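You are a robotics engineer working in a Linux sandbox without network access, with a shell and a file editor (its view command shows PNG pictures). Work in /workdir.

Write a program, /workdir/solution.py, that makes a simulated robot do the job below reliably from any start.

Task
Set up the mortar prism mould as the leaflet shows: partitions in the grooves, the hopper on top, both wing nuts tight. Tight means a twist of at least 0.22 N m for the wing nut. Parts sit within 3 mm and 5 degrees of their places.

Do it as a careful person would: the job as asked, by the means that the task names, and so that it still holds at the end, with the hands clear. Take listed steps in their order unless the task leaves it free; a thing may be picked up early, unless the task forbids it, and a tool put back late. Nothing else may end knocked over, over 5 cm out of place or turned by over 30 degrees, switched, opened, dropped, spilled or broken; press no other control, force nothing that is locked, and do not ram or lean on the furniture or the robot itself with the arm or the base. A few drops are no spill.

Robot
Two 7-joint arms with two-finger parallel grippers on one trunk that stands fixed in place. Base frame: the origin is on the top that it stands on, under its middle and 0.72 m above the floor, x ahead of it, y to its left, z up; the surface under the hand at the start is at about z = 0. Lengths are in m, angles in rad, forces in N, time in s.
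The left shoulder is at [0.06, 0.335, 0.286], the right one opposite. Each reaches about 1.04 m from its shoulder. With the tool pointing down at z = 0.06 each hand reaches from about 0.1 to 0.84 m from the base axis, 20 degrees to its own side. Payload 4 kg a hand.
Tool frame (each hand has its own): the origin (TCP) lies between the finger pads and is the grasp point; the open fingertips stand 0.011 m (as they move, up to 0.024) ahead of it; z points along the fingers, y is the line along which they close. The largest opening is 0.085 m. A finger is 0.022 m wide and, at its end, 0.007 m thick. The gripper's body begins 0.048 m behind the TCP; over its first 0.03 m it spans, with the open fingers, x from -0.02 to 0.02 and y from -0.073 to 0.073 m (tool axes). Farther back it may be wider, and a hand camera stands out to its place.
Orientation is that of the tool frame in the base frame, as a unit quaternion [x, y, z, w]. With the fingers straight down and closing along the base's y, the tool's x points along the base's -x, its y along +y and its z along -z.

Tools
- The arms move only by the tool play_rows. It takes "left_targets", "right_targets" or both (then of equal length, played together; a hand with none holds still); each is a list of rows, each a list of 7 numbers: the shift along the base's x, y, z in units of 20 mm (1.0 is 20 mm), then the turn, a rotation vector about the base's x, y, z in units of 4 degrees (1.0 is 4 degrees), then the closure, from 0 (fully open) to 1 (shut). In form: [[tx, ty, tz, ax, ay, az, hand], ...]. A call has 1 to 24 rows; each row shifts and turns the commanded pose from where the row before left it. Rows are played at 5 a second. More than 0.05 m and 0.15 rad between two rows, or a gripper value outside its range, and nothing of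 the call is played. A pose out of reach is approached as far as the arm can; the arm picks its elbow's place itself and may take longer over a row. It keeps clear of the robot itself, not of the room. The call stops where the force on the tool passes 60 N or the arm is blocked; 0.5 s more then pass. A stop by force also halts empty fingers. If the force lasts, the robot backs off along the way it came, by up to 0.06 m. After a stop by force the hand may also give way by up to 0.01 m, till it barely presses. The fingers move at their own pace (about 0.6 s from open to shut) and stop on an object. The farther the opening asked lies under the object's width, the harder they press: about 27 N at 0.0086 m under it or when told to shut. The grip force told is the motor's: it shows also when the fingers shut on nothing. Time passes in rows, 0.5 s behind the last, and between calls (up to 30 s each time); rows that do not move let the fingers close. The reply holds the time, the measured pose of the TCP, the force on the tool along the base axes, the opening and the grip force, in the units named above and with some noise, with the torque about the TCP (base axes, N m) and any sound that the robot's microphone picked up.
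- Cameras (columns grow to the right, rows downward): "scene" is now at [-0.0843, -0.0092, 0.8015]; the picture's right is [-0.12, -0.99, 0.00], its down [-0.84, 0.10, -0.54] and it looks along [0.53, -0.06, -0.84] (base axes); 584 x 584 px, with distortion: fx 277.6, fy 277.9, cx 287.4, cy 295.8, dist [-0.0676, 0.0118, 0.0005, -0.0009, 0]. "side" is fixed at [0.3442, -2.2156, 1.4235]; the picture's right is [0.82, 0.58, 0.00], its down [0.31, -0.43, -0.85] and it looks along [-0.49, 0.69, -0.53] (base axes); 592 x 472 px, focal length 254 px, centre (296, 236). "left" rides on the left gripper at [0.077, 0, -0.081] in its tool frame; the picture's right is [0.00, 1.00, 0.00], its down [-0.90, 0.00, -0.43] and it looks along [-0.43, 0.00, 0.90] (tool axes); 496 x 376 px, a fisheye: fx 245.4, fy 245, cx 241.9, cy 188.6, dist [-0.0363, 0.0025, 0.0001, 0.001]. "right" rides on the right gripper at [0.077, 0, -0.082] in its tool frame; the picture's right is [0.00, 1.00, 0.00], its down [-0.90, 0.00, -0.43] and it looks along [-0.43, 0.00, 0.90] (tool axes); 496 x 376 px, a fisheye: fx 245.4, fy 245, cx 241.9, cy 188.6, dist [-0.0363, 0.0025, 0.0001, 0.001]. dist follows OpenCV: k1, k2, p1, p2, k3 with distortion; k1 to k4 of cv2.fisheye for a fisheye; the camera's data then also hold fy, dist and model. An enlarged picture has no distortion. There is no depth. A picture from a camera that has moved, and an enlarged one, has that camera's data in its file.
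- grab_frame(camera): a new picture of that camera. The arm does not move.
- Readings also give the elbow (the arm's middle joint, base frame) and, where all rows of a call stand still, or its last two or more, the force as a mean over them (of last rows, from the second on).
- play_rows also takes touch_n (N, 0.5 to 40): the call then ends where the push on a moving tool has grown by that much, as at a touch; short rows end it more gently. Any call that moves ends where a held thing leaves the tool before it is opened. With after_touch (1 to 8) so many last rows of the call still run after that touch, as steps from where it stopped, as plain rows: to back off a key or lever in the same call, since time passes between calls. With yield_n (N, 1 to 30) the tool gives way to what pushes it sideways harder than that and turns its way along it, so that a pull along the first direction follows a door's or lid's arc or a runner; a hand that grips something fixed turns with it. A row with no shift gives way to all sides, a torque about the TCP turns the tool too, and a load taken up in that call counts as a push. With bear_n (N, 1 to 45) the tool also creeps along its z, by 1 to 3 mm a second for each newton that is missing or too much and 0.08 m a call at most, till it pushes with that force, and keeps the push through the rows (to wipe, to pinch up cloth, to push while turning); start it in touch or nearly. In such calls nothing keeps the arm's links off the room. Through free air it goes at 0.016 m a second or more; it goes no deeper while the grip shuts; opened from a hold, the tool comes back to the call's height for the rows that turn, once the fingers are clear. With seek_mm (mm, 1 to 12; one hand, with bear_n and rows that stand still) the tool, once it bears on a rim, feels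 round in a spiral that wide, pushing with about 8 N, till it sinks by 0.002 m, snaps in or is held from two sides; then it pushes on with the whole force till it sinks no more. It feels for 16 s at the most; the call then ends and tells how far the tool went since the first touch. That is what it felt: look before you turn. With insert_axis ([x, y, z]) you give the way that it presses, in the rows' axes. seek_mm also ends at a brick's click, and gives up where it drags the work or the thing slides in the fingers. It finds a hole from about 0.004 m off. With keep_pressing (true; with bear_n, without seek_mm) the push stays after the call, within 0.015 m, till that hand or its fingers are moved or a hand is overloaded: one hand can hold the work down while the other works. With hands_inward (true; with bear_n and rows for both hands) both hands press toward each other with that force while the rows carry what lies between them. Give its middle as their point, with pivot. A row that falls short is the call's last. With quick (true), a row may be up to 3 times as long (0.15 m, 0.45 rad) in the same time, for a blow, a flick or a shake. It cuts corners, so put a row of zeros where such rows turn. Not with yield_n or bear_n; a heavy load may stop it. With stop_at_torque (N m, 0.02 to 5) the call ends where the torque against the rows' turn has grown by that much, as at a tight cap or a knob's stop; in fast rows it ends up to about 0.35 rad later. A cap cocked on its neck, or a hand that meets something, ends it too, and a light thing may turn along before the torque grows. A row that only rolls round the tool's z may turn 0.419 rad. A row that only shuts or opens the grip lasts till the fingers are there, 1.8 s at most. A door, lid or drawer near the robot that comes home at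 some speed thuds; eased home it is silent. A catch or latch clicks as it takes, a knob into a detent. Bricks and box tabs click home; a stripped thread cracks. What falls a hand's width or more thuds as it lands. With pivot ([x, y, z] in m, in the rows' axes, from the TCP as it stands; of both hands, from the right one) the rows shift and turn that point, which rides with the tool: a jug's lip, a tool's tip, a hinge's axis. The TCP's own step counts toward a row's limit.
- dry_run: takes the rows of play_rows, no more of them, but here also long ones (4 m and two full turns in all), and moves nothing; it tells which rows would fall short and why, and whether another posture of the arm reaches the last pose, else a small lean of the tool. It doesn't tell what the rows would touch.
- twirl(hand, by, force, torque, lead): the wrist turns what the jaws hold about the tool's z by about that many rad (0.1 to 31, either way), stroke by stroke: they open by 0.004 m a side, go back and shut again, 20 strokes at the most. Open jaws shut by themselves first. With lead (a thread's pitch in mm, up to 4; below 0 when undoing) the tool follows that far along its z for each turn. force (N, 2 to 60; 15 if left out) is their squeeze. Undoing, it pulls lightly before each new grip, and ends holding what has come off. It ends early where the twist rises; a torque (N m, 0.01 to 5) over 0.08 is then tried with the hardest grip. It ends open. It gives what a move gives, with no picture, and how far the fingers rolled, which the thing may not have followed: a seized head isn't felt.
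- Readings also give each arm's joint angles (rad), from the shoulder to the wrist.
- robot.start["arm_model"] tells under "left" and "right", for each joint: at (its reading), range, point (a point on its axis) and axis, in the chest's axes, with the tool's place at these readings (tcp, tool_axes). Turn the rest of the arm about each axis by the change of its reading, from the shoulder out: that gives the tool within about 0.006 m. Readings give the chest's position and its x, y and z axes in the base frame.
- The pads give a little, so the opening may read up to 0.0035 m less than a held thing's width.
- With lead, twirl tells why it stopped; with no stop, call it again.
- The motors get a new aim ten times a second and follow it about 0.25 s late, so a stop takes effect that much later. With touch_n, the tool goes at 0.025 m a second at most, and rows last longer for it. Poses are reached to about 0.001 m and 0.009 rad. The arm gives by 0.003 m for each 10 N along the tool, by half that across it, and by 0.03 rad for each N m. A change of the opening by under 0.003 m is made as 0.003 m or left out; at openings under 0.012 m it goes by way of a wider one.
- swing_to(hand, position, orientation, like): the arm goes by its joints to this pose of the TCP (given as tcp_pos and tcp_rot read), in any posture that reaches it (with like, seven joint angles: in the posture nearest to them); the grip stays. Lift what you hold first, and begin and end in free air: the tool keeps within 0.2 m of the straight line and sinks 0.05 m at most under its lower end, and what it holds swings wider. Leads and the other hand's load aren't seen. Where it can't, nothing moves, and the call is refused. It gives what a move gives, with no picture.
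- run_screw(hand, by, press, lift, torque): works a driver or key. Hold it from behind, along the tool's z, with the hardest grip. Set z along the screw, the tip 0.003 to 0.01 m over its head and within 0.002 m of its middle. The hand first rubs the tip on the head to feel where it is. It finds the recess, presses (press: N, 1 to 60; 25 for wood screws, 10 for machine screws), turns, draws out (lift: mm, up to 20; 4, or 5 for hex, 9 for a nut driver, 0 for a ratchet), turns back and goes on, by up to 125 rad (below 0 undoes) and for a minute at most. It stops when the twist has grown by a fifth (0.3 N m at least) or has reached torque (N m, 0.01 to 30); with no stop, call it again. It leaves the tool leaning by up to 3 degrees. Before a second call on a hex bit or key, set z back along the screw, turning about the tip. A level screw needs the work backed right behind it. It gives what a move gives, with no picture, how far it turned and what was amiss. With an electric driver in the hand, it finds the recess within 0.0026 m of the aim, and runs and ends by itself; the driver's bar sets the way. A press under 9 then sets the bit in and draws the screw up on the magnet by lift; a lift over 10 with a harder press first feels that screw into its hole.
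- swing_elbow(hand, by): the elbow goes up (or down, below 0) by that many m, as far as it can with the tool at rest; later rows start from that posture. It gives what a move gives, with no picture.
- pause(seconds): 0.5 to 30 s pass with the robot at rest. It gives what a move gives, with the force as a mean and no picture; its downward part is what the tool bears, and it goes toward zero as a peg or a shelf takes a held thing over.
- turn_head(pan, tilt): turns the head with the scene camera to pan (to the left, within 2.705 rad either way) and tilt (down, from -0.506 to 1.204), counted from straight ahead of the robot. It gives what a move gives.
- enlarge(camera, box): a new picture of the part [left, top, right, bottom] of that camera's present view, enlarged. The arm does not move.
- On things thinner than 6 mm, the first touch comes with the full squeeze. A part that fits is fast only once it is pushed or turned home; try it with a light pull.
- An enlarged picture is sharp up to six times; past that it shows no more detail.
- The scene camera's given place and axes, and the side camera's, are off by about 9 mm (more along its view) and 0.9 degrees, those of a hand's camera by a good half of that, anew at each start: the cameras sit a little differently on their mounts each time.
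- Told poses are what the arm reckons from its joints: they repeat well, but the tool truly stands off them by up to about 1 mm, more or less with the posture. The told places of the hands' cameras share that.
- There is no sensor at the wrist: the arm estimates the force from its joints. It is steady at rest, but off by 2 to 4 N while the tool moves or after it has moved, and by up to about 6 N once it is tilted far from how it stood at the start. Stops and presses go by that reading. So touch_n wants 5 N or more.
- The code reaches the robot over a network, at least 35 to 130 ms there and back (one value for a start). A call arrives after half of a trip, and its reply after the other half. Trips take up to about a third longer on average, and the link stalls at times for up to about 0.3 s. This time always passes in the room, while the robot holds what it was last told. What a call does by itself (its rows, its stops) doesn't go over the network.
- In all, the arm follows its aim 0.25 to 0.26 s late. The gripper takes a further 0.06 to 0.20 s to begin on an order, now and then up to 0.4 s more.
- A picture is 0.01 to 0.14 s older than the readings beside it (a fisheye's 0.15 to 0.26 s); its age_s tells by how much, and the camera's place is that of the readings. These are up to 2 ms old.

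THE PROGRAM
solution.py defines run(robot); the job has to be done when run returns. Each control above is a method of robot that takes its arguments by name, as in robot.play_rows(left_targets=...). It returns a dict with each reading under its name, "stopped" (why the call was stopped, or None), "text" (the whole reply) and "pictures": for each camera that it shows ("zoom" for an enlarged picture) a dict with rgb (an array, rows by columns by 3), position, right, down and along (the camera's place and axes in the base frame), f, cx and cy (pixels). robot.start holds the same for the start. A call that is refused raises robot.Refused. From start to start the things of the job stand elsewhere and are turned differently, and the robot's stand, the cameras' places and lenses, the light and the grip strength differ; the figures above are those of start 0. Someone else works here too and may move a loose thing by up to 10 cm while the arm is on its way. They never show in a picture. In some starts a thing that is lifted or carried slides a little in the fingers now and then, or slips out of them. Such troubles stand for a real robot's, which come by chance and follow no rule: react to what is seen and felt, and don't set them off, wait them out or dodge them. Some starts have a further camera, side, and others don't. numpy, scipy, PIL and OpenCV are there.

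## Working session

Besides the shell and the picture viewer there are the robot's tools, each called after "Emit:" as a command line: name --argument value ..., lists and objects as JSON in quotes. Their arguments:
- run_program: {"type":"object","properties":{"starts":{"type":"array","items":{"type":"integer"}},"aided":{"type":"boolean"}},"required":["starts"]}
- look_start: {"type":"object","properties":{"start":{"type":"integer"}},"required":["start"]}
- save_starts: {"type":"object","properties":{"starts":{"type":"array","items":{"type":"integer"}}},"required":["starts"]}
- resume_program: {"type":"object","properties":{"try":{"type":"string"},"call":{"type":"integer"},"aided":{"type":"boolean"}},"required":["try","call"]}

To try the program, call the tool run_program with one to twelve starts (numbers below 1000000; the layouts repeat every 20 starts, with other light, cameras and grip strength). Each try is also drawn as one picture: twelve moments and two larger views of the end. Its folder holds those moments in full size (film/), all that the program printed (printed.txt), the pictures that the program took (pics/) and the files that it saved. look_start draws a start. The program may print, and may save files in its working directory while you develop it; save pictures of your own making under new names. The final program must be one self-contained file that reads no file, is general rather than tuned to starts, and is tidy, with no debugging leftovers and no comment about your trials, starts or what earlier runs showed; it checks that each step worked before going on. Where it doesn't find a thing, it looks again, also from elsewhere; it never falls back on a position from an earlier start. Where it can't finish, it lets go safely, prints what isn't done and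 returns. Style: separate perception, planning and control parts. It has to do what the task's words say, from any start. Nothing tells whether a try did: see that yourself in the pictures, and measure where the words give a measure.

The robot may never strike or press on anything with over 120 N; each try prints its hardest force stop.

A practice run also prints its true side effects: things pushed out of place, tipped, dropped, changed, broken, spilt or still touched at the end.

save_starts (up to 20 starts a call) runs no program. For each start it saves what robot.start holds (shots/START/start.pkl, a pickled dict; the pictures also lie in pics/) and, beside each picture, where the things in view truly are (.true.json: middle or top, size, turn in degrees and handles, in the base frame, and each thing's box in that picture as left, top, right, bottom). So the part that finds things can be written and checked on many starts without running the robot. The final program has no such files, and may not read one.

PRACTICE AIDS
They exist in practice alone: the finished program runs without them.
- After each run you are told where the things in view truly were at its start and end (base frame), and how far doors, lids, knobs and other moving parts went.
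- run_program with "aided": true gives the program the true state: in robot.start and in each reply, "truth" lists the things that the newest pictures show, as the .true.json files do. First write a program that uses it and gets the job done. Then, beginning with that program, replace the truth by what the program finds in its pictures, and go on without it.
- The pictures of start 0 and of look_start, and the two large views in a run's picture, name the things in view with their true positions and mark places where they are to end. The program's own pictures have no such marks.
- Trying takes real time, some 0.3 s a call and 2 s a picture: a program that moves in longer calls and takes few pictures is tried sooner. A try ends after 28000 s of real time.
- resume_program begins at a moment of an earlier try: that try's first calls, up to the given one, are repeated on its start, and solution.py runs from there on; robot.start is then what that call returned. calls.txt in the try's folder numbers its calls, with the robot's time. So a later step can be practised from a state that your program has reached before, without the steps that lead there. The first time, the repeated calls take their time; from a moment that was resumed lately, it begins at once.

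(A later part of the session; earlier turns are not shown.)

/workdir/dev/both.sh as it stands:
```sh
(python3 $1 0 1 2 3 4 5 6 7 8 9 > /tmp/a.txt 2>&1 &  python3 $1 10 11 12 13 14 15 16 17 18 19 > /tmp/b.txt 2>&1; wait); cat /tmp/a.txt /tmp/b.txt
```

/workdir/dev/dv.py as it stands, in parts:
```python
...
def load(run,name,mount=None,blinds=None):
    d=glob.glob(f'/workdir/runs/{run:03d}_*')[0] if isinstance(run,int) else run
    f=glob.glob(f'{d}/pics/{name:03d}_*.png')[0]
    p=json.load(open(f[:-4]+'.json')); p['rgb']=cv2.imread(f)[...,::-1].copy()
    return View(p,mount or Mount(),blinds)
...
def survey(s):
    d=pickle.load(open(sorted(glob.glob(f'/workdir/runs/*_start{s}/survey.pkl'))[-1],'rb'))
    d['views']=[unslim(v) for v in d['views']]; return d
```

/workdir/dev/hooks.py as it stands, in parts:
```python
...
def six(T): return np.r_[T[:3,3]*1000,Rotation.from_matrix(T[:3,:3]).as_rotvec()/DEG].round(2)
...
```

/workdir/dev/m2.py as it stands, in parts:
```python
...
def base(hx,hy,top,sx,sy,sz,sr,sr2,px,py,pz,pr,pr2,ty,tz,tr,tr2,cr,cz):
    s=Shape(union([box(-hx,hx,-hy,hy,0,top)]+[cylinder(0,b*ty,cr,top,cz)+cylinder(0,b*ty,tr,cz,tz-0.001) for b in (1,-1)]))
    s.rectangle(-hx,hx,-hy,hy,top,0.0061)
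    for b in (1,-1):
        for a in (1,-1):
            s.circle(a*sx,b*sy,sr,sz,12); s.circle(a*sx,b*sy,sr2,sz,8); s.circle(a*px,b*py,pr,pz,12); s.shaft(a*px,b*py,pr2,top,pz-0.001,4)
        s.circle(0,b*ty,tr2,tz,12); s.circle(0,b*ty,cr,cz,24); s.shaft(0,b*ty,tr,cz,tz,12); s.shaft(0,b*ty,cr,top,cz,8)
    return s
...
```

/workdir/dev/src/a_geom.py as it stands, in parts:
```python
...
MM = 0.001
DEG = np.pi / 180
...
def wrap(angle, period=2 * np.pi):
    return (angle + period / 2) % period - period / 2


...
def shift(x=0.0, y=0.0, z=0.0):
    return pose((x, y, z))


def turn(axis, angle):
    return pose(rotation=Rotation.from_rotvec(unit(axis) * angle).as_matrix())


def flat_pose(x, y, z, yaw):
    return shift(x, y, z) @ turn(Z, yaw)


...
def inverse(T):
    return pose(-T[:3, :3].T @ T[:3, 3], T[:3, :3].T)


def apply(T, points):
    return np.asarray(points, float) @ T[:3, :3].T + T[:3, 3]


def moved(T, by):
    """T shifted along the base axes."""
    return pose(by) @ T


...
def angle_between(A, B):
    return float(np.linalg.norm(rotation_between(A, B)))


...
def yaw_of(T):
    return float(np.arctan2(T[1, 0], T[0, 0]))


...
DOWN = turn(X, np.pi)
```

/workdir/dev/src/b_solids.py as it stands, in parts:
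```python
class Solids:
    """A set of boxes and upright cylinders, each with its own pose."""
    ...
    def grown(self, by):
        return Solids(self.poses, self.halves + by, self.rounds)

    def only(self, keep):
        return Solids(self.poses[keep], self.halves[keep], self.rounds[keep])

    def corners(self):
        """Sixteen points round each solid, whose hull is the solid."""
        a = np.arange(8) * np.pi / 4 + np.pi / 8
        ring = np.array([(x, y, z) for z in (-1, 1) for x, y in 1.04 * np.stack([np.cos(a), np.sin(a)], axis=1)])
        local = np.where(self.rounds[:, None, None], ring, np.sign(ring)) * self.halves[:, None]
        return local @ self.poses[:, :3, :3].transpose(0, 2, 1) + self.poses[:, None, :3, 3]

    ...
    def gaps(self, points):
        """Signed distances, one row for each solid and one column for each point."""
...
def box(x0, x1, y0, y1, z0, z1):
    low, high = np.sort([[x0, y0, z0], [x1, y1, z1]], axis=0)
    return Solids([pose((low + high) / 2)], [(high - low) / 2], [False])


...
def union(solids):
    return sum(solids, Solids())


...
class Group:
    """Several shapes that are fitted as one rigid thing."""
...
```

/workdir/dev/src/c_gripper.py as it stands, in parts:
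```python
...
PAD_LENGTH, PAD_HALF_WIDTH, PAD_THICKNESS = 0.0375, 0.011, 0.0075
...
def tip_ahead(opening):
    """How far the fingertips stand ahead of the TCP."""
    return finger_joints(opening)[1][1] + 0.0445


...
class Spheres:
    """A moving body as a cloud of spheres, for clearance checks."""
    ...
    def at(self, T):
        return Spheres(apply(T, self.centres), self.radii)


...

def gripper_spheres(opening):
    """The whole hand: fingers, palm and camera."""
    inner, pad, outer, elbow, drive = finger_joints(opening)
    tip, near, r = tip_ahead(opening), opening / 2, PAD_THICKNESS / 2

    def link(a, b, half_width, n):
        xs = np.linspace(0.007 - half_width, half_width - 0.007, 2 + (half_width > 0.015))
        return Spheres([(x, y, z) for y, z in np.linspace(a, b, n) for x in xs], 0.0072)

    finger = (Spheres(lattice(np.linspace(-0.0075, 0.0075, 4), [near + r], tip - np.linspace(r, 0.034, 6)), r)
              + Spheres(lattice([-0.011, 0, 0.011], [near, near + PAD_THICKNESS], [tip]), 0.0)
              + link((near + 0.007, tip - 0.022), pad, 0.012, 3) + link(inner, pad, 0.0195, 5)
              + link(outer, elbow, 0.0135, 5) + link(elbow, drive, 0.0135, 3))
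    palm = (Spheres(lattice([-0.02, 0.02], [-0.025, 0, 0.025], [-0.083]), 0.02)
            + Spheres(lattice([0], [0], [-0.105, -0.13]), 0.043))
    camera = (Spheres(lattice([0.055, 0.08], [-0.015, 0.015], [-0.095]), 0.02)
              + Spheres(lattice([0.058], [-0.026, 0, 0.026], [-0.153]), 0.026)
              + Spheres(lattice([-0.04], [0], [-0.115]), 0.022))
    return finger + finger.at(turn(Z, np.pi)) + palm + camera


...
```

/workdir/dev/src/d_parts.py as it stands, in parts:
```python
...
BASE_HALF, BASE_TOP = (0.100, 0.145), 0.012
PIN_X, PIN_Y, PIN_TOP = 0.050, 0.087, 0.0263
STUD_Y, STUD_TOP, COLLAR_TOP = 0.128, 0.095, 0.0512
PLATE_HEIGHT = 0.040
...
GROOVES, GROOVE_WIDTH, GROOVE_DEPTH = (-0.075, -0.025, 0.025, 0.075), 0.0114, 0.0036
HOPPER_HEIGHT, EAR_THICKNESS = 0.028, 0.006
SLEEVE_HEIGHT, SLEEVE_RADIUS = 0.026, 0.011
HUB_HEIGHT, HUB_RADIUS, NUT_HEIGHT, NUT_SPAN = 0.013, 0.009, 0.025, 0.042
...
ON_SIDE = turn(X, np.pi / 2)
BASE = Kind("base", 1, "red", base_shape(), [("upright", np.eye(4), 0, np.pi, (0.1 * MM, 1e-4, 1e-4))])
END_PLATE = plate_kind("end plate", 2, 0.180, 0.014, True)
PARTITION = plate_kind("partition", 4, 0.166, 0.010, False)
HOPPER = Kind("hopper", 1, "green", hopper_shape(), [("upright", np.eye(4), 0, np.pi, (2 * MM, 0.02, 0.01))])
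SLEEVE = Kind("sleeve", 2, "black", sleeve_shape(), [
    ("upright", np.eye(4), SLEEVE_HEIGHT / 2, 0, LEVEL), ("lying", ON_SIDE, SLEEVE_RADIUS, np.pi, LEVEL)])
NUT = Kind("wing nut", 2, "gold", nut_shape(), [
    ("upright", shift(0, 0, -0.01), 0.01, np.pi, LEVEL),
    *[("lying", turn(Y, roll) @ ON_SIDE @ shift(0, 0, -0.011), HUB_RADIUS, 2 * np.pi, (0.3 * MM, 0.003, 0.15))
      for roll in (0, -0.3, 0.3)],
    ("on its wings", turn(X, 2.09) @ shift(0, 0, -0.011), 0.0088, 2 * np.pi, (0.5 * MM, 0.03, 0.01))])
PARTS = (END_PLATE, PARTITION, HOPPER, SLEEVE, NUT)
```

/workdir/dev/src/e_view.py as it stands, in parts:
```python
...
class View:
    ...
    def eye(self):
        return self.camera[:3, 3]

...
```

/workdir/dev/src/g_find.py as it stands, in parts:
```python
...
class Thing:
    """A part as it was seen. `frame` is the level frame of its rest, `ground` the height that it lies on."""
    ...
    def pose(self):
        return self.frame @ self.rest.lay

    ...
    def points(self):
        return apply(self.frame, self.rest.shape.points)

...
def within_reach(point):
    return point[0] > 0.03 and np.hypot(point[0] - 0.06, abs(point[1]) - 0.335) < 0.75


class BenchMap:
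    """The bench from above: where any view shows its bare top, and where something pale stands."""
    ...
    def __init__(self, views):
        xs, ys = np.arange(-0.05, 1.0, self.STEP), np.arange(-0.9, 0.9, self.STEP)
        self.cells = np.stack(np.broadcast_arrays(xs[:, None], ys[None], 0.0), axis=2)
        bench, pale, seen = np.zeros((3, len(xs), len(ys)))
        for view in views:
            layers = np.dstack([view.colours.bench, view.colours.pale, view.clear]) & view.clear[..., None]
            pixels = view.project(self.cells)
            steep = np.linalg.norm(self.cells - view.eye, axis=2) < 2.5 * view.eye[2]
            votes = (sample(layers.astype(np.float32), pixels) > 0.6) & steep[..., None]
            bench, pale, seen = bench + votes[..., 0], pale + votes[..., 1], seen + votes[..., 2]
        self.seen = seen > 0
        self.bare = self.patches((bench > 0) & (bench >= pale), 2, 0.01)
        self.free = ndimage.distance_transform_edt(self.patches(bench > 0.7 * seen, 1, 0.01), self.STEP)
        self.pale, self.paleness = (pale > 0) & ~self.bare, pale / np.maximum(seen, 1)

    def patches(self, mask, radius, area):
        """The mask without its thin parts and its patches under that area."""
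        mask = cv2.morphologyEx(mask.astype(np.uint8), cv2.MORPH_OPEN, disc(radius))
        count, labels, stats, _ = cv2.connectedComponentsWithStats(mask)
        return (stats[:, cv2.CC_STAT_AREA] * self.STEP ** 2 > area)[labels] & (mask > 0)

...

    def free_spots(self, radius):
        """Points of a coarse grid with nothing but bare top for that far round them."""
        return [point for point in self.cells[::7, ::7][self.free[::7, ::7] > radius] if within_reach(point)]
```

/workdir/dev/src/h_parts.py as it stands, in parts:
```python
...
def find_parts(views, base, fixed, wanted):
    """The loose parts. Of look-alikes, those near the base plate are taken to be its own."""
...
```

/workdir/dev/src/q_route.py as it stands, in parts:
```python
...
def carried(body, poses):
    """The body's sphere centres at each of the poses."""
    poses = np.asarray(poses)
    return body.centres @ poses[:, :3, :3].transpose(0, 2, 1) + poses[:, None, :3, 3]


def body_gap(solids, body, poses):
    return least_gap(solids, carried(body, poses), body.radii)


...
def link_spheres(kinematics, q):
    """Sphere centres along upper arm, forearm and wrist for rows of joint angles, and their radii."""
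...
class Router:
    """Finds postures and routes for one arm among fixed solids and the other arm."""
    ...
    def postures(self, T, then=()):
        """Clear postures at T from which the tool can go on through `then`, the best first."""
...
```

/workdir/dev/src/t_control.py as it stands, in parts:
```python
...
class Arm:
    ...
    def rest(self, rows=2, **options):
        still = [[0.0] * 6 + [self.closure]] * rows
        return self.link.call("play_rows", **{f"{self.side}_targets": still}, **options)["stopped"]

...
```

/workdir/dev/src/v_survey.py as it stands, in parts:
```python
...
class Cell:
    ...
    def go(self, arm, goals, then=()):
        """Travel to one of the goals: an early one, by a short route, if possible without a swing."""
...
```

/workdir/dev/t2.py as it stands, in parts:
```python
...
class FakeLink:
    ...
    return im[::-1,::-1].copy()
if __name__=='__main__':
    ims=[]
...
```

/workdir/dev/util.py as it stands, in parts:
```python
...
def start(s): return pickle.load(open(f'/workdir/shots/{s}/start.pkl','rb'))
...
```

View /workdir/pics/a.png

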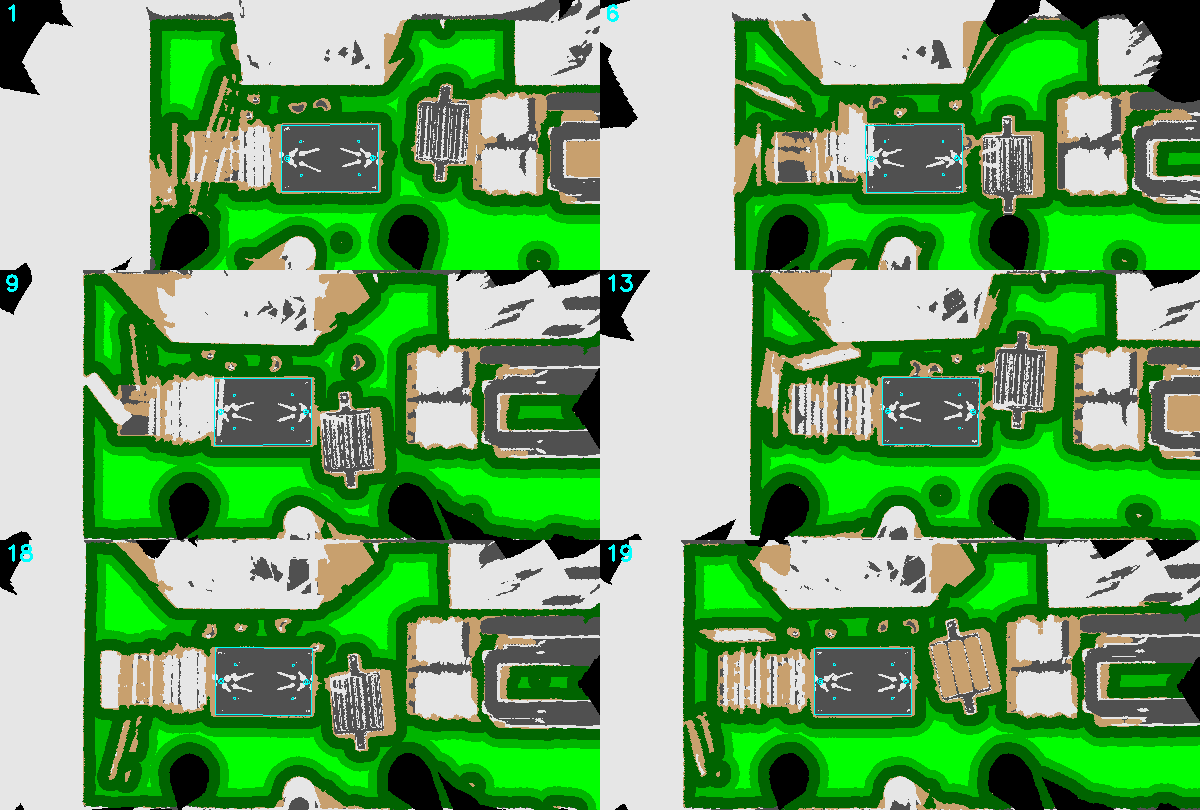

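```bash
cd /workdir/dev; python3 - <<'E'
g=open('src/g_find.py').read()
g=g.replace('''        self.free = ndimage.distance_transform_edt(self.patches(bench > 0.7 * seen, 1, 0.01), self.STEP)
''','''        self.plain = bench > 0.7 * seen
''')
g=g[:g.index("\n    def free_spots")]+'''
    def elbow_room(self, known):
        """For a coarse grid of places, how far the bare top reaches round each, but for the known solids."""
        away = known.gaps(self.cells.reshape(-1, 3)).min(axis=0, initial=1).reshape(self.plain.shape)
        free = self.patches(self.plain | (away < 0.012) | self.bare & (away < 0.04), 1, 0.01)
        room = ndimage.distance_transform_edt(free, self.STEP)
        return self.cells[::7, ::7].reshape(-1, 3), room[::7, ::7].ravel()
'''
open('src/g_find.py','w').write(g)
s=open('src/c_gripper.py').read()
s=s.replace("def gripper_spheres(opening):","@functools.lru_cache(maxsize=256)\ndef gripper_spheres(opening):")
open('src/c_gripper.py','w').write(s)
E
cat > src/r_scene.py <<'E'


# ======================================================================
# Planning: the scene, the leaflet's steps, and ways to hold each part
# ======================================================================

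BENCH = box(-1, 2, -2, 2, -1, 0)
HALF_TURN = turn(Z, np.pi)


class Slot:
    """A part's place in the base plate's frame. From `depth` above it the part can touch the mould."""

    def __init__(self, kind, seat, depth):
        self.kind, self.seat, self.depth, self.thing = kind, seat, depth, None


def leaflet_steps():
    plates, rim = BASE_TOP + PLATE_HEIGHT / 2, BASE_TOP + PLATE_HEIGHT
    ears = rim + EAR_THICKNESS
    return [[Slot(END_PLATE, turn(Z, yaw) @ shift(0, -PIN_Y, plates), PIN_TOP - BASE_TOP) for yaw in (0, np.pi)],
            [Slot(PARTITION, flat_pose(x, 0, plates, np.pi / 2), PLATE_HEIGHT) for x in GROOVES],
            [Slot(HOPPER, flat_pose(0, 0, rim, np.pi / 2), STUD_TOP - rim)],
            [Slot(SLEEVE, shift(0, y, ears + SLEEVE_HEIGHT / 2), STUD_TOP - ears) for y in (-STUD_Y, STUD_Y)],
            [Slot(NUT, shift(0, y, STUD_TOP - 4 * MM), 4 * MM) for y in (-STUD_Y, STUD_Y)]]


class Scene:
    """What is known of the room, the base plate, the loose parts and those set in their slots."""

    def __init__(self):
        self.room, self.base, self.things = Solids(), None, []
        self.steps = leaflet_steps()
        self.slots = [slot for step in self.steps for slot in step]
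        self.spots, self.elbow_room = np.empty((0, 3)), np.empty(0)

    def assembled(self):
        return [self.base] + [slot.thing for slot in self.slots if slot.thing]

    def wanted(self):
        return {kind: sum(slot.kind is kind and not slot.thing for slot in self.slots) for kind in PARTS}

    def fixed(self):
        return self.room + union(thing.solids for thing in self.assembled())

    def obstacles(self, without=None):
        return self.fixed() + union(thing.solids for thing in self.things if thing is not without)

    def mould(self):
        """All that is assembled, as one shape in the base plate's frame."""
        back = inverse(self.base.frame)
        return Group([(thing.kind.shape, back @ thing.pose) for thing in self.assembled()])

    def seat(self, slot):
        """Where the slot's part has to go. Partitions follow the end plates, which have play on their pins."""
        seat = self.base.frame @ slot.seat
        if slot.kind is PARTITION:
            ends = []
            for plate in (other.thing for other in self.steps[0]):
                grooves = apply(plate.pose, [(x, 0, 0) for x in GROOVES])
                ends.append(grooves[np.linalg.norm(grooves - seat[:3, 3], axis=1).argmin()])
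            way = ends[1] - ends[0]
            seat = flat_pose(*np.mean(ends, axis=0)[:2], seat[2, 3], np.arctan2(way[1], way[0]))
        return seat

    def free_spots(self, radius, near):
        spots = [spot for spot in self.spots[self.elbow_room > radius] if within_reach(spot)]
        return sorted(spots, key=lambda spot: np.linalg.norm(spot[:2] - near[:2]))


def symmetries(kind, flips=False):
    """The turns that leave a part looking the same; with `flips`, also those that stand it on its head."""
    count = {END_PLATE: 1, SLEEVE: 12}.get(kind, 2)
    turns = [turn(Z, 2 * np.pi * i / count) for i in range(count)]
    return turns + [S @ turn(Y, np.pi) for S in turns if flips and kind in (SLEEVE, PARTITION)]


class Grip:
    """A way to hold a part. `contact` is the middle of the pads' touch, with the tool's axes, in the part's frame.

    The pads cover the length `bite` of the part, and `width` of it lies between them.
    """

    def __init__(self, contact, bite, width, cost=0.0, rolls=(0,)):
        self.contact, self.bite, self.width, self.cost, self.rolls = contact, bite, width, cost, rolls
        self.tool = self.rolled(0)

    def rolled(self, roll):
        """The tool's pose; with a roll about the part's x, the closing jaws tip the part to suit them."""
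        centre = pose(self.contact[:3, 3])
        tip = shift(0, 0, self.bite / 2 - tip_ahead(self.width))
        return centre @ turn(X, roll) @ inverse(centre) @ self.contact @ tip


def from_above(x, top, bite, width, pitch, cost, rolls=(0,)):
    contact = shift(x, 0, top - bite / 2 * np.cos(pitch)) @ DOWN @ turn(Y, pitch)
    return Grip(contact, bite, width, cost + abs(pitch) / (30 * DEG), rolls)


def grips_for(kind):
    """The grips in which a part can be set into the mould."""
    pitches = np.array([0, -12, 12, -25, 25, -35, 35]) * DEG
    if kind is HOPPER:
        return [from_above(0, HOPPER_HEIGHT, 0.018, 0.056, pitch, 0) for pitch in pitches[:5]]
    if kind is SLEEVE:
        return [from_above(0, SLEEVE_HEIGHT / 2, 0.016, 2 * SLEEVE_RADIUS, pitch, 0)
                for pitch in (*pitches, -50 * DEG, 50 * DEG)]
    if kind is NUT:
        return [from_above(0, HUB_HEIGHT, 0.010, 2 * HUB_RADIUS, 0, 0)]
    rolls = np.array([0, -10, 10, -18, 18, -26, 26, -34, 34, -42, 42]) * DEG
    grips = [from_above(x, PLATE_HEIGHT / 2, bite, 2 * kind.shape.half[1], pitch, 120 * (abs(x) + 0.02 - bite), rolls)
             for x in ((0, -0.012, 0.012) if kind is PARTITION else (0,))
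             for bite in (0.020, 0.014) for pitch in pitches]
    turned = [Grip(HALF_TURN @ grip.contact, grip.bite, grip.width, grip.cost, rolls) for grip in grips]
    return grips + turned * (kind is END_PLATE)


def hub_end_grips():
    """Grips for a nut on its side: on the end faces of its hub, above the thin wings."""
    bite = HUB_RADIUS - 2.8 * MM
    contact = shift(0, HUB_RADIUS - bite / 2, HUB_HEIGHT / 2) @ turn(X, np.pi / 2)
    return [Grip(contact @ side, bite, HUB_HEIGHT) for side in (np.eye(4), HALF_TURN)]
E
cat > src/s_plan.py <<'E'


# ======================================================================
# Planning: picking and placing
# ======================================================================

APPROACH = 0.065
AMPLE_GAP, LEAST_GAP = 5 * MM, 1.5 * MM
TIP_LEAN, TIP_TURN, TIP_OPENING = 25 * DEG, 68 * DEG, NUT_SPAN + 0.014


def backed(tool, by=APPROACH):
    return tool @ shift(0, 0, -by)


def lifted(T, by=APPROACH):
    return moved(T, by * Z)


class Stance:
    """A tool pose at which to close or open the jaws, with the opening that leaves the most room."""

    def __init__(self, tool, part, opening, cost):
        self.tool, self.part, self.opening, self.cost = tool, part, opening, cost


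class Transfer:
    """One arm takes a thing in a grip and puts it somewhere."""

    def __init__(self, arm, thing, grip, pick, place):
        self.arm, self.thing, self.grip, self.pick, self.place = arm, thing, grip, pick, place


class Planner:
    def __init__(self, scene):
        self.scene = scene

    def router(self, arm, without=None, body=None):
        """A router for the arm, as if the other arm were parked."""
        return Router(arm.kinematics, BENCH + self.scene.obstacles(without), arm.other.parked_body,
                      body or gripper_spheres(0.03))

    @staticmethod
    def stance(solids, kind, part, grip, roll, way):
        """The stance for that grip on a part at that pose, reached along `way`; None if the hand has no room."""
        tool = part @ grip.rolled(roll)
        shut = gripper_spheres(grip.width)
        if tool[2, 2] > -0.6 or (carried(shut, [tool])[0, :, 2] - shut.radii).min() < 1.2 * MM:
            return None
        poses = [way(tool, by) for by in (0, 0.012, 0.03, APPROACH)]
        least = body_gap(solids, shut, poses[:1]).min()
        if least < LEAST_GAP:
            return None
        width = grip.width * np.cos(roll) + grip.bite * abs(np.sin(roll))
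        options = []
        for play in (0.008, 0.005, 0.0035, 0.0025):
            opening = round(width + 2 * play, 3)
            gap = body_gap(solids, gripper_spheres(opening), poses).min()
            options.append((min(gap, least, 0.8 * play, AMPLE_GAP), opening))
            if gap > 0.8 * play:
                break
        gap, opening = max(options)
        cost = 1.5 * abs(roll) / (30 * DEG) + 4 * (AMPLE_GAP - gap) / AMPLE_GAP
        return Stance(tool, part, opening, cost) if gap >= LEAST_GAP else None

    def near(self, place, without):
        solids = self.scene.obstacles(without)
        return solids.only(solids.gaps(place[None])[:, 0] < 0.3)

    def picks(self, thing, grip, solids):
        for S in symmetries(thing.kind, flips=True):
            for roll in grip.rolls if thing.rest.name == "upright" else (0,):
                stance = self.stance(solids, thing.kind, thing.pose @ S, grip, roll, backed)
                if stance:
                    yield stance
                    if stance.cost < 1.5 * abs(roll) / (30 * DEG) + 0.5:
                        break

    def transfer(self, arms, thing, grips, goals, turns=0.0, depth=0.0):
        """The cheapest way to bring a thing to one of the goals and to turn it there, or None."""
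        at_pick, at_place = self.near(thing.place, thing), self.near(goals[0][:3, 3], thing)
        options = []
        for grip in sorted(grips, key=lambda grip: grip.cost):
            if options and grip.cost > min(option[0] for option in options) + 2.5:
                break
            places = [self.stance(at_place, thing.kind, goal, grip, 0, lifted) for goal in goals]
            places = [place for place in places if place]
            for pick in self.picks(thing, grip, at_pick) if places else ():
                for place, arm in itertools.product(places, arms):
                    cost = grip.cost + pick.cost + place.cost + self.strain(arm, pick.tool, place.tool)
                    options.append((cost, Transfer(arm, thing, grip, pick, place)))
        routers, known = {arm: self.router(arm, thing) for arm in arms}, {}

        def feasible(arm, stance, poses):
            if (arm, stance) not in known:
                known[arm, stance] = len(routers[arm].postures(poses[0], poses[1:])) > 0
            return known[arm, stance]

        for cost, plan in sorted(options, key=lambda option: option[0]):
            pick, place = plan.pick.tool, plan.place.tool
            turning = [place @ turn(Z, turns * share) for share in (0.5, 1) if turns]
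            if (feasible(plan.arm, plan.pick, [backed(pick), pick, lifted(pick)])
                    and feasible(plan.arm, plan.place, [lifted(place, APPROACH + depth), place, *turning])):
                plan.cost = cost
                return plan
        return None

    @staticmethod
    def strain(arm, pick, place):
        """The cost of reaching far, and of turning the wrist far or near to its limit."""
        shoulder = arm.kinematics.shoulder
        rolls = [wrap(yaw_of(T) - np.arctan2(*(T[:2, 3] - shoulder[:2])[::-1])) for T in (pick, place)]
        reach = sum(np.linalg.norm(T[:2, 3] - shoulder[:2]) for T in (pick, place))
        return 2 * reach + 0.15 * abs(rolls[0] - rolls[1]) + 0.1 * sum(np.abs(rolls))

    def into_slot(self, arms, thing, slot):
        goals = [self.scene.seat(slot) @ S for S in symmetries(thing.kind)]
        if thing.kind is NUT:
            goals = [goal @ turn(Z, yaw * DEG) for goal in goals for yaw in (0, 45, 90, 135)]
        turns = 1.1 * np.pi * (thing.kind is NUT)
        return self.transfer(arms, thing, grips_for(thing.kind), goals, turns, slot.depth)

    def tipping(self, arm, nut):
        """The tool poses that take a lying nut by its wing tips and tip it up over its rim; None without room."""
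        level = flat_pose(*nut.pose[:2, 3], nut.ground + HUB_RADIUS, yaw_of(nut.pose)) @ ON_SIDE
        axes = pose(rotation=np.array([Z, -X, -Y]).T)
        grip = (shift(0, 1.5 * MM - HUB_RADIUS, 0.018) @ axes @ turn(Y, -TIP_LEAN)
                @ shift(-PAD_HALF_WIDTH, 0, -tip_ahead(NUT_SPAN)))
        rim = lifted(level, 1.5 * MM) @ shift(0, -HUB_RADIUS, 0)
        arc = [rim @ turn(X, -angle) @ shift(0, HUB_RADIUS, 0) @ grip for angle in np.linspace(0, TIP_TURN, 9)[1:]]
        poses = [backed(level @ grip), level @ grip, *arc, lifted(arc[-1])]
        solids = self.near(nut.place, nut)
        if body_gap(solids, gripper_spheres(TIP_OPENING), poses).min() < AMPLE_GAP:
            return None
        upright = rim @ turn(X, -np.pi / 2) @ shift(0, HUB_RADIUS, 0)
        if solids.gaps(upright[None, :3, 3] + 0.02 * Z).min() < 0.04:
            return None
        return (poses, upright) if len(self.router(arm, nut).postures(poses[0], poses[1:])) else None

    def staging(self, arms, thing, grips, rest, near, suits):
        """A transfer to a free spot of the bench at which `suits` holds for the thing, or None."""
        size = np.linalg.norm(rest.shape.points[:, :2], axis=1).max()
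        solids = self.scene.obstacles(thing)
        spots = [spot for spot in self.scene.free_spots(size * 0.6 + 0.04, near)
                 if solids.gaps(spot[None] + 0.01 * Z).min() > size * 0.6 + 0.045]
        tried = []
        for spot in spots:
            if len(tried) == 12:
                break
            if any(np.linalg.norm(spot - other) < 0.05 for other in tried):
                continue
            tried.append(spot)
            yaws = yaw_of(thing.frame) + np.array([0, 1, -1, 2, -2, 3, -3, 4]) * np.pi / 4
            height = -rest.shape.solids.corners()[..., 2].min() if thing.kind is not NUT else rest.height
            for yaw in yaws:
                there = Thing(thing.kind, rest, flat_pose(*spot[:2], height, yaw))
                if solids.gaps(there.points).min() > 0.02 and self.supposing(thing, there, suits):
                    plan = self.transfer(arms, thing, grips, [there.pose])
                    if plan:
                        plan.result = there
                        return plan
        return None

    def supposing(self, thing, there, test):
        """The result of a test on the scene with a thing put elsewhere."""
        things = self.scene.things
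        self.scene.things = [there if other is thing else other for other in things]
        result = test(there)
        self.scene.things = things
        return result
E
cat > t7.py <<'E'
from dv import *
from t2 import FakeLink
import sys,os
def cell(s):
    d=survey(s); st=start(s); L=FakeLink(st); arms=[Arm(L,h) for h in('left','right')]; arms[0].other,arms[1].other=arms[1],arms[0]
    sc=Scene(); sc.base=Thing(BASE,BASE.rests[0],d['base']); vs=d['views'][2:]
    f=f'/tmp/scene{s}.pkl'
    if not os.path.exists(f):
        m=BenchMap(vs); sc.room=m.room().grown(0.005); th=find_parts(vs,sc.base,sc.fixed(),sc.wanted())
        sp=m.elbow_room(union(t.solids for t in th if t.kind in(HOPPER,SLEEVE,NUT)))
        pickle.dump((sc.room.__dict__,[(PARTS.index(t.kind),t.kind.rests.index(t.rest),t.frame,t.score,t.ground) for t in th],sp),open(f,'wb'))
    r,th,sp=pickle.load(open(f,'rb')); sc.room=Solids(**r); sc.things=[Thing(PARTS[a],PARTS[a].rests[b],*c) for a,b,*c in th]; sc.spots,sc.elbow_room=sp
    for a,sg in zip(arms,(1,-1)):
        T=flat_pose(sc.base.place[0],sc.base.place[1]+sg*.4,.3,0)@DOWN
        q=Router(a.kinematics,sc.room,Spheres([(9,9,9)],0),gripper_spheres(.085)).postures(T)[0]
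        c,r,_=link_spheres(a.kinematics,q[None]); a.parked_body=Spheres(c[0],r)+gripper_spheres(.085).at(T)
    return sc,arms
def desc(p):
    g=p.grip; pit=np.arcsin(g.contact[0,2])/DEG; roll=angle_between(p.pick.tool,p.pick.part@g.tool)/DEG
    return '%s%s'%(p.thing.kind.name[0],p.arm.side[0].upper())+(' p%.0f'%pit)*int(abs(pit)>1)+(' r%.0f'%roll)*int(roll>1)+(' b%.0f'%(g.bite*1000))*int(g.bite==.014)+(' x')*int(abs(g.contact[0,3])>.001)+' o%.0f c%.1f'%((p.pick.opening-g.width)*1000,p.cost)
if __name__=='__main__':
  for s in map(int,sys.argv[1:]):
    sc,arms=cell(s); P=Planner(sc); out=[]; t0=time.time()
    for step in sc.steps:
        for _ in step:
            slot=[x for x in step if not x.thing][0]; cand=[t for t in sc.things if t.kind is slot.kind]
            if slot.kind is NUT:
                t=cand[0]
                if t.rest.name!='upright':
                    tip=lambda n: next((a for a in arms if P.tipping(a,n)),None)
                    if not tip(t):
                        p=P.staging(arms,t,hub_end_grips(),NUT.rests[1],sc.seat(slot)[:3,3],tip)
                        if not p: out.append('NOSTAGE'); sc.things.remove(t); continue
                        out.append('st(%.2f,%.2f)'%tuple(p.result.place[:2])+desc(p)); sc.things.remove(t); t=p.result; sc.things.append(t)
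                    U=P.tipping(tip(t),t)[1]; sc.things.remove(t); t=Thing(NUT,NUT.rests[0],flat_pose(*U[:2,3],.01,yaw_of(U))); sc.things.append(t)
                cand=[t]
            plans=[p for p in (P.into_slot(arms,t,slot) for t in cand if t.rest.name!='flat') if p]
            if not plans: out.append('NONE '+slot.kind.name); t=cand[0]
            else: p=min(plans,key=lambda p:p.cost); out.append(desc(p)); t=p.thing
            sc.things.remove(t); slot.thing=Thing(slot.kind,slot.kind.rests[0],sc.seat(slot)@inverse(slot.kind.rests[0].lay))
    print(s,'%.0fs'%(time.time()-t0),'|'.join(out),flush=True)
E
export OMP_NUM_THREADS=1; time bash both.sh t7.py
```

```text
0 12s eR p-35 o16 c3.1|eL p35 o16 c3.0|pL o16 c1.6|pL o16 c1.8|pL o16 c1.9|pL p-12 o16 c2.4|hR o16 c1.8|sR o16 c1.5|sR o16 c1.9|st(0.41,-0.31)wR o16 c2.3|wR o16 c1.4|NOSTAGE
1 14s eR p-35 o16 c2.9|eR p35 o16 c3.7|pL o16 c1.8|pL p-12 o16 c1.9|pL p25 o16 c2.9|pL p-25 r26 o24 c3.7|hR o16 c1.5|sR o16 c1.7|sL o16 c1.8|st(0.41,-0.31)wR o16 c1.8|wR o16 c1.3|NOSTAGE
2 10s eR p-35 o16 c3.0|eL p-35 o16 c3.4|pL o16 c1.7|pL o16 c1.9|pL o16 c2.3|pL r18 o22 c2.8|hR o16 c1.5|sR o16 c1.6|sR o10 c3.3|NOSTAGE|st(0.48,-0.29)wR o16 c2.6|wR o16 c1.5
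3 15s eR p-35 b14 o16 c3.7|eL p-25 r26 b14 o21 c7.0|pL o16 c1.7|pL p-12 o16 c2.0|pL o16 c2.0|pL p12 r10 o19 c3.0|hR o16 c1.6|sR o16 c1.6|sL o16 c1.6|st(0.06,-0.14)wL o16 c2.0|wL o16 c2.2|NOSTAGE
4 12s eR p-35 o16 c3.1|eL p-35 o16 c3.4|pL o16 c1.7|pL o16 c1.9|pL o16 c2.1|pL p-12 r10 o19 c2.7|hR o16 c1.4|sR o16 c1.6|sR o16 c2.0|st(0.50,-0.29)wR o16 c2.6|wR o16 c2.1|NOSTAGE
5 10s eR p-35 o16 c3.0|eR p-35 o16 c3.4|pL o16 c1.9|pL o16 c2.0|pL p-12 o16 c2.2|pL p-25 o16 c2.6|hR o16 c1.6|sR o16 c1.8|sR p12 o16 c2.6|st(0.39,-0.31)wR o16 c2.3|wR o16 c1.4|st(0.48,0.17)wR o16 c2.6|wL o16 c1.9
6 13s eR p-35 b14 o10 c5.6|eL p-25 o16 c5.6|pL o16 c1.5|pL p-12 o16 c1.8|pL o16 c2.1|pL p-25 r10 o19 c2.9|hR p-12 o16 c1.7|sR o16 c1.4|sL o16 c1.7|st(0.39,-0.25)wR o16 c2.2|wR o16 c1.4|NOSTAGE
7 10s eR p-35 o16 c3.1|eL p-35 r10 b14 o7 c7.1|pL o16 c1.7|pL o16 c1.8|pL o16 c2.0|pL p-12 o16 c2.8|hR o16 c1.6|sR p12 o16 c3.9|NONE sleeve|NOSTAGE|st(0.48,-0.29)wR o16 c2.4|wR o16 c1.5
8 12s eR p-35 o16 c3.0|eL p-35 o16 c3.4|pL o16 c1.6|pL o16 c1.8|pL o16 c1.9|pL o16 c2.0|hR o16 c1.6|sR o16 c1.8|sL o16 c1.8|st(0.48,-0.29)wR o16 c1.8|wR o16 c1.6|NOSTAGE
9 16s eL p-35 o16 c2.8|NONE end plate|pL o16 c1.3|pL o16 c1.7|pL p-12 o10 c2.8|NONE partition|hL o16 c2.1|sL o16 c1.8|sL o16 c1.7|wR o16 c1.8|NOSTAGE
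10 12s eR p-35 o16 c3.1|eL p-35 o16 c3.4|pL o16 c1.6|pL o16 c1.8|pL o16 c2.2|pL p-25 r26 o24 c3.8|hR p-12 o16 c1.8|sR o16 c1.8|sL o16 c1.8|st(0.43,-0.33)wR o16 c1.9|wR o16 c1.4|NOSTAGE
11 9s eL p-35 o16 c2.8|NONE end plate|pL o16 c1.3|pL o16 c1.5|pL o16 c2.1|pL r26 b14 o10 c6.3|hL o16 c2.2|sL o16 c1.8|sL p-25 o16 c1.9|st(0.39,-0.10)wL o16 c2.7|wR o16 c1.8|st(0.52,0.38)wL o16 c3.1|wL o16 c2.0
12 10s eL p-35 o16 c3.0|eL p-25 o16 c5.5|pL o16 c1.5|pL o16 c1.6|pL o16 c2.0|pL r18 o22 c2.7|hR p-12 o16 c2.0|sR o16 c1.7|sL o16 c1.6|st(0.14,-0.19)wL o16 c2.7|wL o16 c2.2|st(0.18,0.19)wR o16 c2.2|wR o16 c2.2
13 11s eR p-35 o16 c3.1|eL p-35 o16 c3.4|pL o16 c1.6|pL o16 c1.8|pL o16 c1.9|pL p-12 o16 c2.4|hR o16 c1.7|sR o16 c1.5|sR o16 c1.9|NOSTAGE|NOSTAGE
14 10s eL p-35 o16 c3.0|eR p35 o16 c4.1|pL o16 c1.5|pL o16 c1.6|pL r18 o22 c2.8|pR p35 o16 c3.7|hR p-12 o16 c2.0|sR o16 c1.8|sL o16 c1.7|st(0.45,-0.21)wR o16 c2.2|wR o16 c1.7|wL o16 c2.1
15 12s eR p-35 o16 c3.6|eR p35 o10 c4.6|pL o16 c1.7|pL p-12 o16 c2.0|pL o16 c2.1|pL r10 o19 c2.6|hR p-12 o16 c1.8|sR o16 c1.5|sL o16 c1.9|NOSTAGE|st(0.41,-0.31)wR o10 c3.0|wR o16 c1.5
16 13s eR p-35 o16 c3.0|eL p-35 r34 o25 c5.1|pL o16 c1.7|pL o16 c1.8|pL o16 c1.9|pL o16 c2.2|hR p-12 o16 c1.8|sR o16 c1.6|sL o16 c1.9|st(0.41,-0.31)wR o16 c2.1|wR o16 c1.4|NOSTAGE
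17 13s eL p-35 o16 c3.1|eL p-35 o16 c3.3|pL o16 c1.5|pL p-12 o16 c2.0|pL o16 c2.2|pL p-12 o16 c2.3|hR o16 c1.6|sR o16 c1.7|sL o16 c1.8|st(0.45,-0.25)wR o16 c2.0|wR o16 c1.6|NOSTAGE
18 8s eL p-35 o16 c2.8|NONE end plate|pL o16 c1.4|pL o16 c1.5|pL p35 o16 c2.8|NONE partition|hR p-12 o16 c2.2|sL o16 c1.8|sL o16 c1.7|st(0.39,-0.10)wR o16 c2.9|wR o16 c1.8|st(0.50,0.42)wL o16 c1.9|wL o16 c1.6
19 7s eL p-35 o16 c2.8|eL p35 r10 o19 c3.7|pL o16 c1.3|pL o16 c1.5|pL o16 c1.6|pL p-12 o16 c1.9|hR o16 c1.9|sL o16 c1.8|sL o16 c1.5|st(0.29,-0.10)wR o16 c1.8|wR o16 c1.5|wL o16 c2.1
real	3m35.933s
user	6m48.115s
sys	0m5.839s
```

```bash
cd /workdir/dev; export OMP_NUM_THREADS=1; cat > /tmp/x.py <<'E'
from t7 import *
sc,arms=cell(18); P=Planner(sc)
slot=sc.steps[0][1]; goal=sc.seat(slot)
for t in sc.things:
    if t.kind is END_PLATE:
        print(six(t.frame)); sol=P.near(t.place,t)
        for g in grips_for(END_PLATE):
            pl=P.stance(P.near(goal[:3,3],t),END_PLATE,goal,g,0,lifted)
            if pl:
                pk=list(P.picks(t,g,sol))
                print('  z',pl.tool[:3,2].round(2),'x',pl.tool[:3,0].round(2),g.bite,'cost %.1f'%pl.cost,[len(P.router(a,t).postures(lifted(pl.tool,.08),[pl.tool])) for a in arms],'pick',[('%.1f'%p.cost,[len(P.router(a,t).postures(backed(p.tool),[p.tool,lifted(p.tool)])) for a in arms]) for p in pk[:2]])
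E
python3 - < /tmp/x.py
```

```text
[338.24 340.17  23.19  -0.09  -0.15  -0.43]
  z [ 0.42 -0.   -0.91] x [-0.91  0.01 -0.42] 0.02 cost 2.6 [0, 34] pick [('0.0', [52, 0])]
  z [-0.42  0.   -0.91] x [-0.91  0.01  0.42] 0.02 cost 2.6 [60, 55] pick [('0.0', [0, 0])]
  z [ 0.57 -0.01 -0.82] x [-0.82  0.01 -0.57] 0.02 cost 0.0 [0, 30] pick [('0.0', [46, 0])]
  z [-0.57  0.01 -0.82] x [-0.82  0.01  0.57] 0.02 cost 0.0 [56, 40] pick [('0.0', [0, 0])]
  z [ 0.42 -0.   -0.91] x [-0.91  0.01 -0.42] 0.014 cost 2.0 [0, 34] pick [('0.0', [52, 0])]
  z [-0.42  0.   -0.91] x [-0.91  0.01  0.42] 0.014 cost 2.0 [60, 55] pick [('0.0', [0, 0])]
  z [ 0.57 -0.01 -0.82] x [-0.82  0.01 -0.57] 0.014 cost 0.0 [0, 30] pick [('0.0', [47, 0])]
  z [-0.57  0.01 -0.82] x [-0.82  0.01  0.57] 0.014 cost 0.0 [54, 38] pick [('0.0', [0, 0])]
  z [-0.42  0.   -0.91] x [ 0.91 -0.01 -0.42] 0.02 cost 2.6 [62, 55] pick [('0.0', [0, 0])]
  z [ 0.42 -0.   -0.91] x [ 0.91 -0.01  0.42] 0.02 cost 2.6 [0, 34] pick [('0.0', [49, 0])]
  z [-0.57  0.01 -0.82] x [ 0.82 -0.01 -0.57] 0.02 cost 0.0 [58, 40] pick [('0.0', [0, 0])]
  z [ 0.57 -0.01 -0.82] x [ 0.82 -0.01  0.57] 0.02 cost 0.0 [0, 30] pick [('0.0', [42, 0])]
  z [-0.42  0.   -0.91] x [ 0.91 -0.01 -0.42] 0.014 cost 2.0 [62, 55] pick [('0.0', [0, 0])]
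  z [ 0.42 -0.   -0.91] x [ 0.91 -0.01  0.42] 0.014 cost 2.0 [0, 34] pick [('0.0', [49, 0])]
  z [-0.57  0.01 -0.82] x [ 0.82 -0.01 -0.57] 0.014 cost 0.0 [56, 38] pick [('0.0', [0, 0])]
  z [ 0.57 -0.01 -0.82] x [ 0.82 -0.01  0.57] 0.014 cost 0.0 [0, 30] pick [('0.0', [43, 0])]
[336.97 297.08  26.11   1.37  -0.27  -0.54]
  z [ 0.42 -0.   -0.91] x [-0.91  0.01 -0.42] 0.02 cost 2.6 [0, 34] pick [('0.0', [57, 0])]
  z [-0.42  0.   -0.91] x [-0.91  0.01  0.42] 0.02 cost 2.6 [60, 55] pick [('0.0', [0, 0])]
  z [ 0.57 -0.01 -0.82] x [-0.82  0.01 -0.57] 0.02 cost 0.0 [0, 30] pick [('0.0', [54, 0])]
  z [-0.57  0.01 -0.82] x [-0.82  0.01  0.57] 0.02 cost 0.0 [56, 40] pick [('0.0', [0, 0])]
  z [ 0.42 -0.   -0.91] x [-0.91  0.01 -0.42] 0.014 cost 2.0 [0, 34] pick [('0.0', [56, 0])]
  z [-0.42  0.   -0.91] x [-0.91  0.01  0.42] 0.014 cost 2.0 [60, 55] pick [('0.0', [0, 0])]
  z [ 0.57 -0.01 -0.82] x [-0.82  0.01 -0.57] 0.014 cost 0.0 [0, 30] pick [('0.0', [54, 0])]
  z [-0.57  0.01 -0.82] x [-0.82  0.01  0.57] 0.014 cost 0.0 [54, 38] pick [('0.0', [0, 0])]
  z [-0.42  0.   -0.91] x [ 0.91 -0.01 -0.42] 0.02 cost 2.6 [62, 55] pick [('0.0', [0, 0])]
  z [ 0.42 -0.   -0.91] x [ 0.91 -0.01  0.42] 0.02 cost 2.6 [0, 34] pick [('0.0', [54, 0])]
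  z [-0.57  0.01 -0.82] x [ 0.82 -0.01 -0.57] 0.02 cost 0.0 [58, 40] pick [('0.0', [0, 0])]
  z [ 0.57 -0.01 -0.82] x [ 0.82 -0.01  0.57] 0.02 cost 0.0 [0, 30] pick [('0.0', [49, 0])]
  z [-0.42  0.   -0.91] x [ 0.91 -0.01 -0.42] 0.014 cost 2.0 [62, 55] pick [('0.0', [0, 0])]
  z [ 0.42 -0.   -0.91] x [ 0.91 -0.01  0.42] 0.014 cost 2.0 [0, 34] pick [('0.0', [54, 0])]
  z [-0.57  0.01 -0.82] x [ 0.82 -0.01 -0.57] 0.014 cost 0.0 [56, 38] pick [('0.0', [0, 0])]
  z [ 0.57 -0.01 -0.82] x [ 0.82 -0.01  0.57] 0.014 cost 0.0 [0, 30] pick [('0.0', [49, 0])]
```

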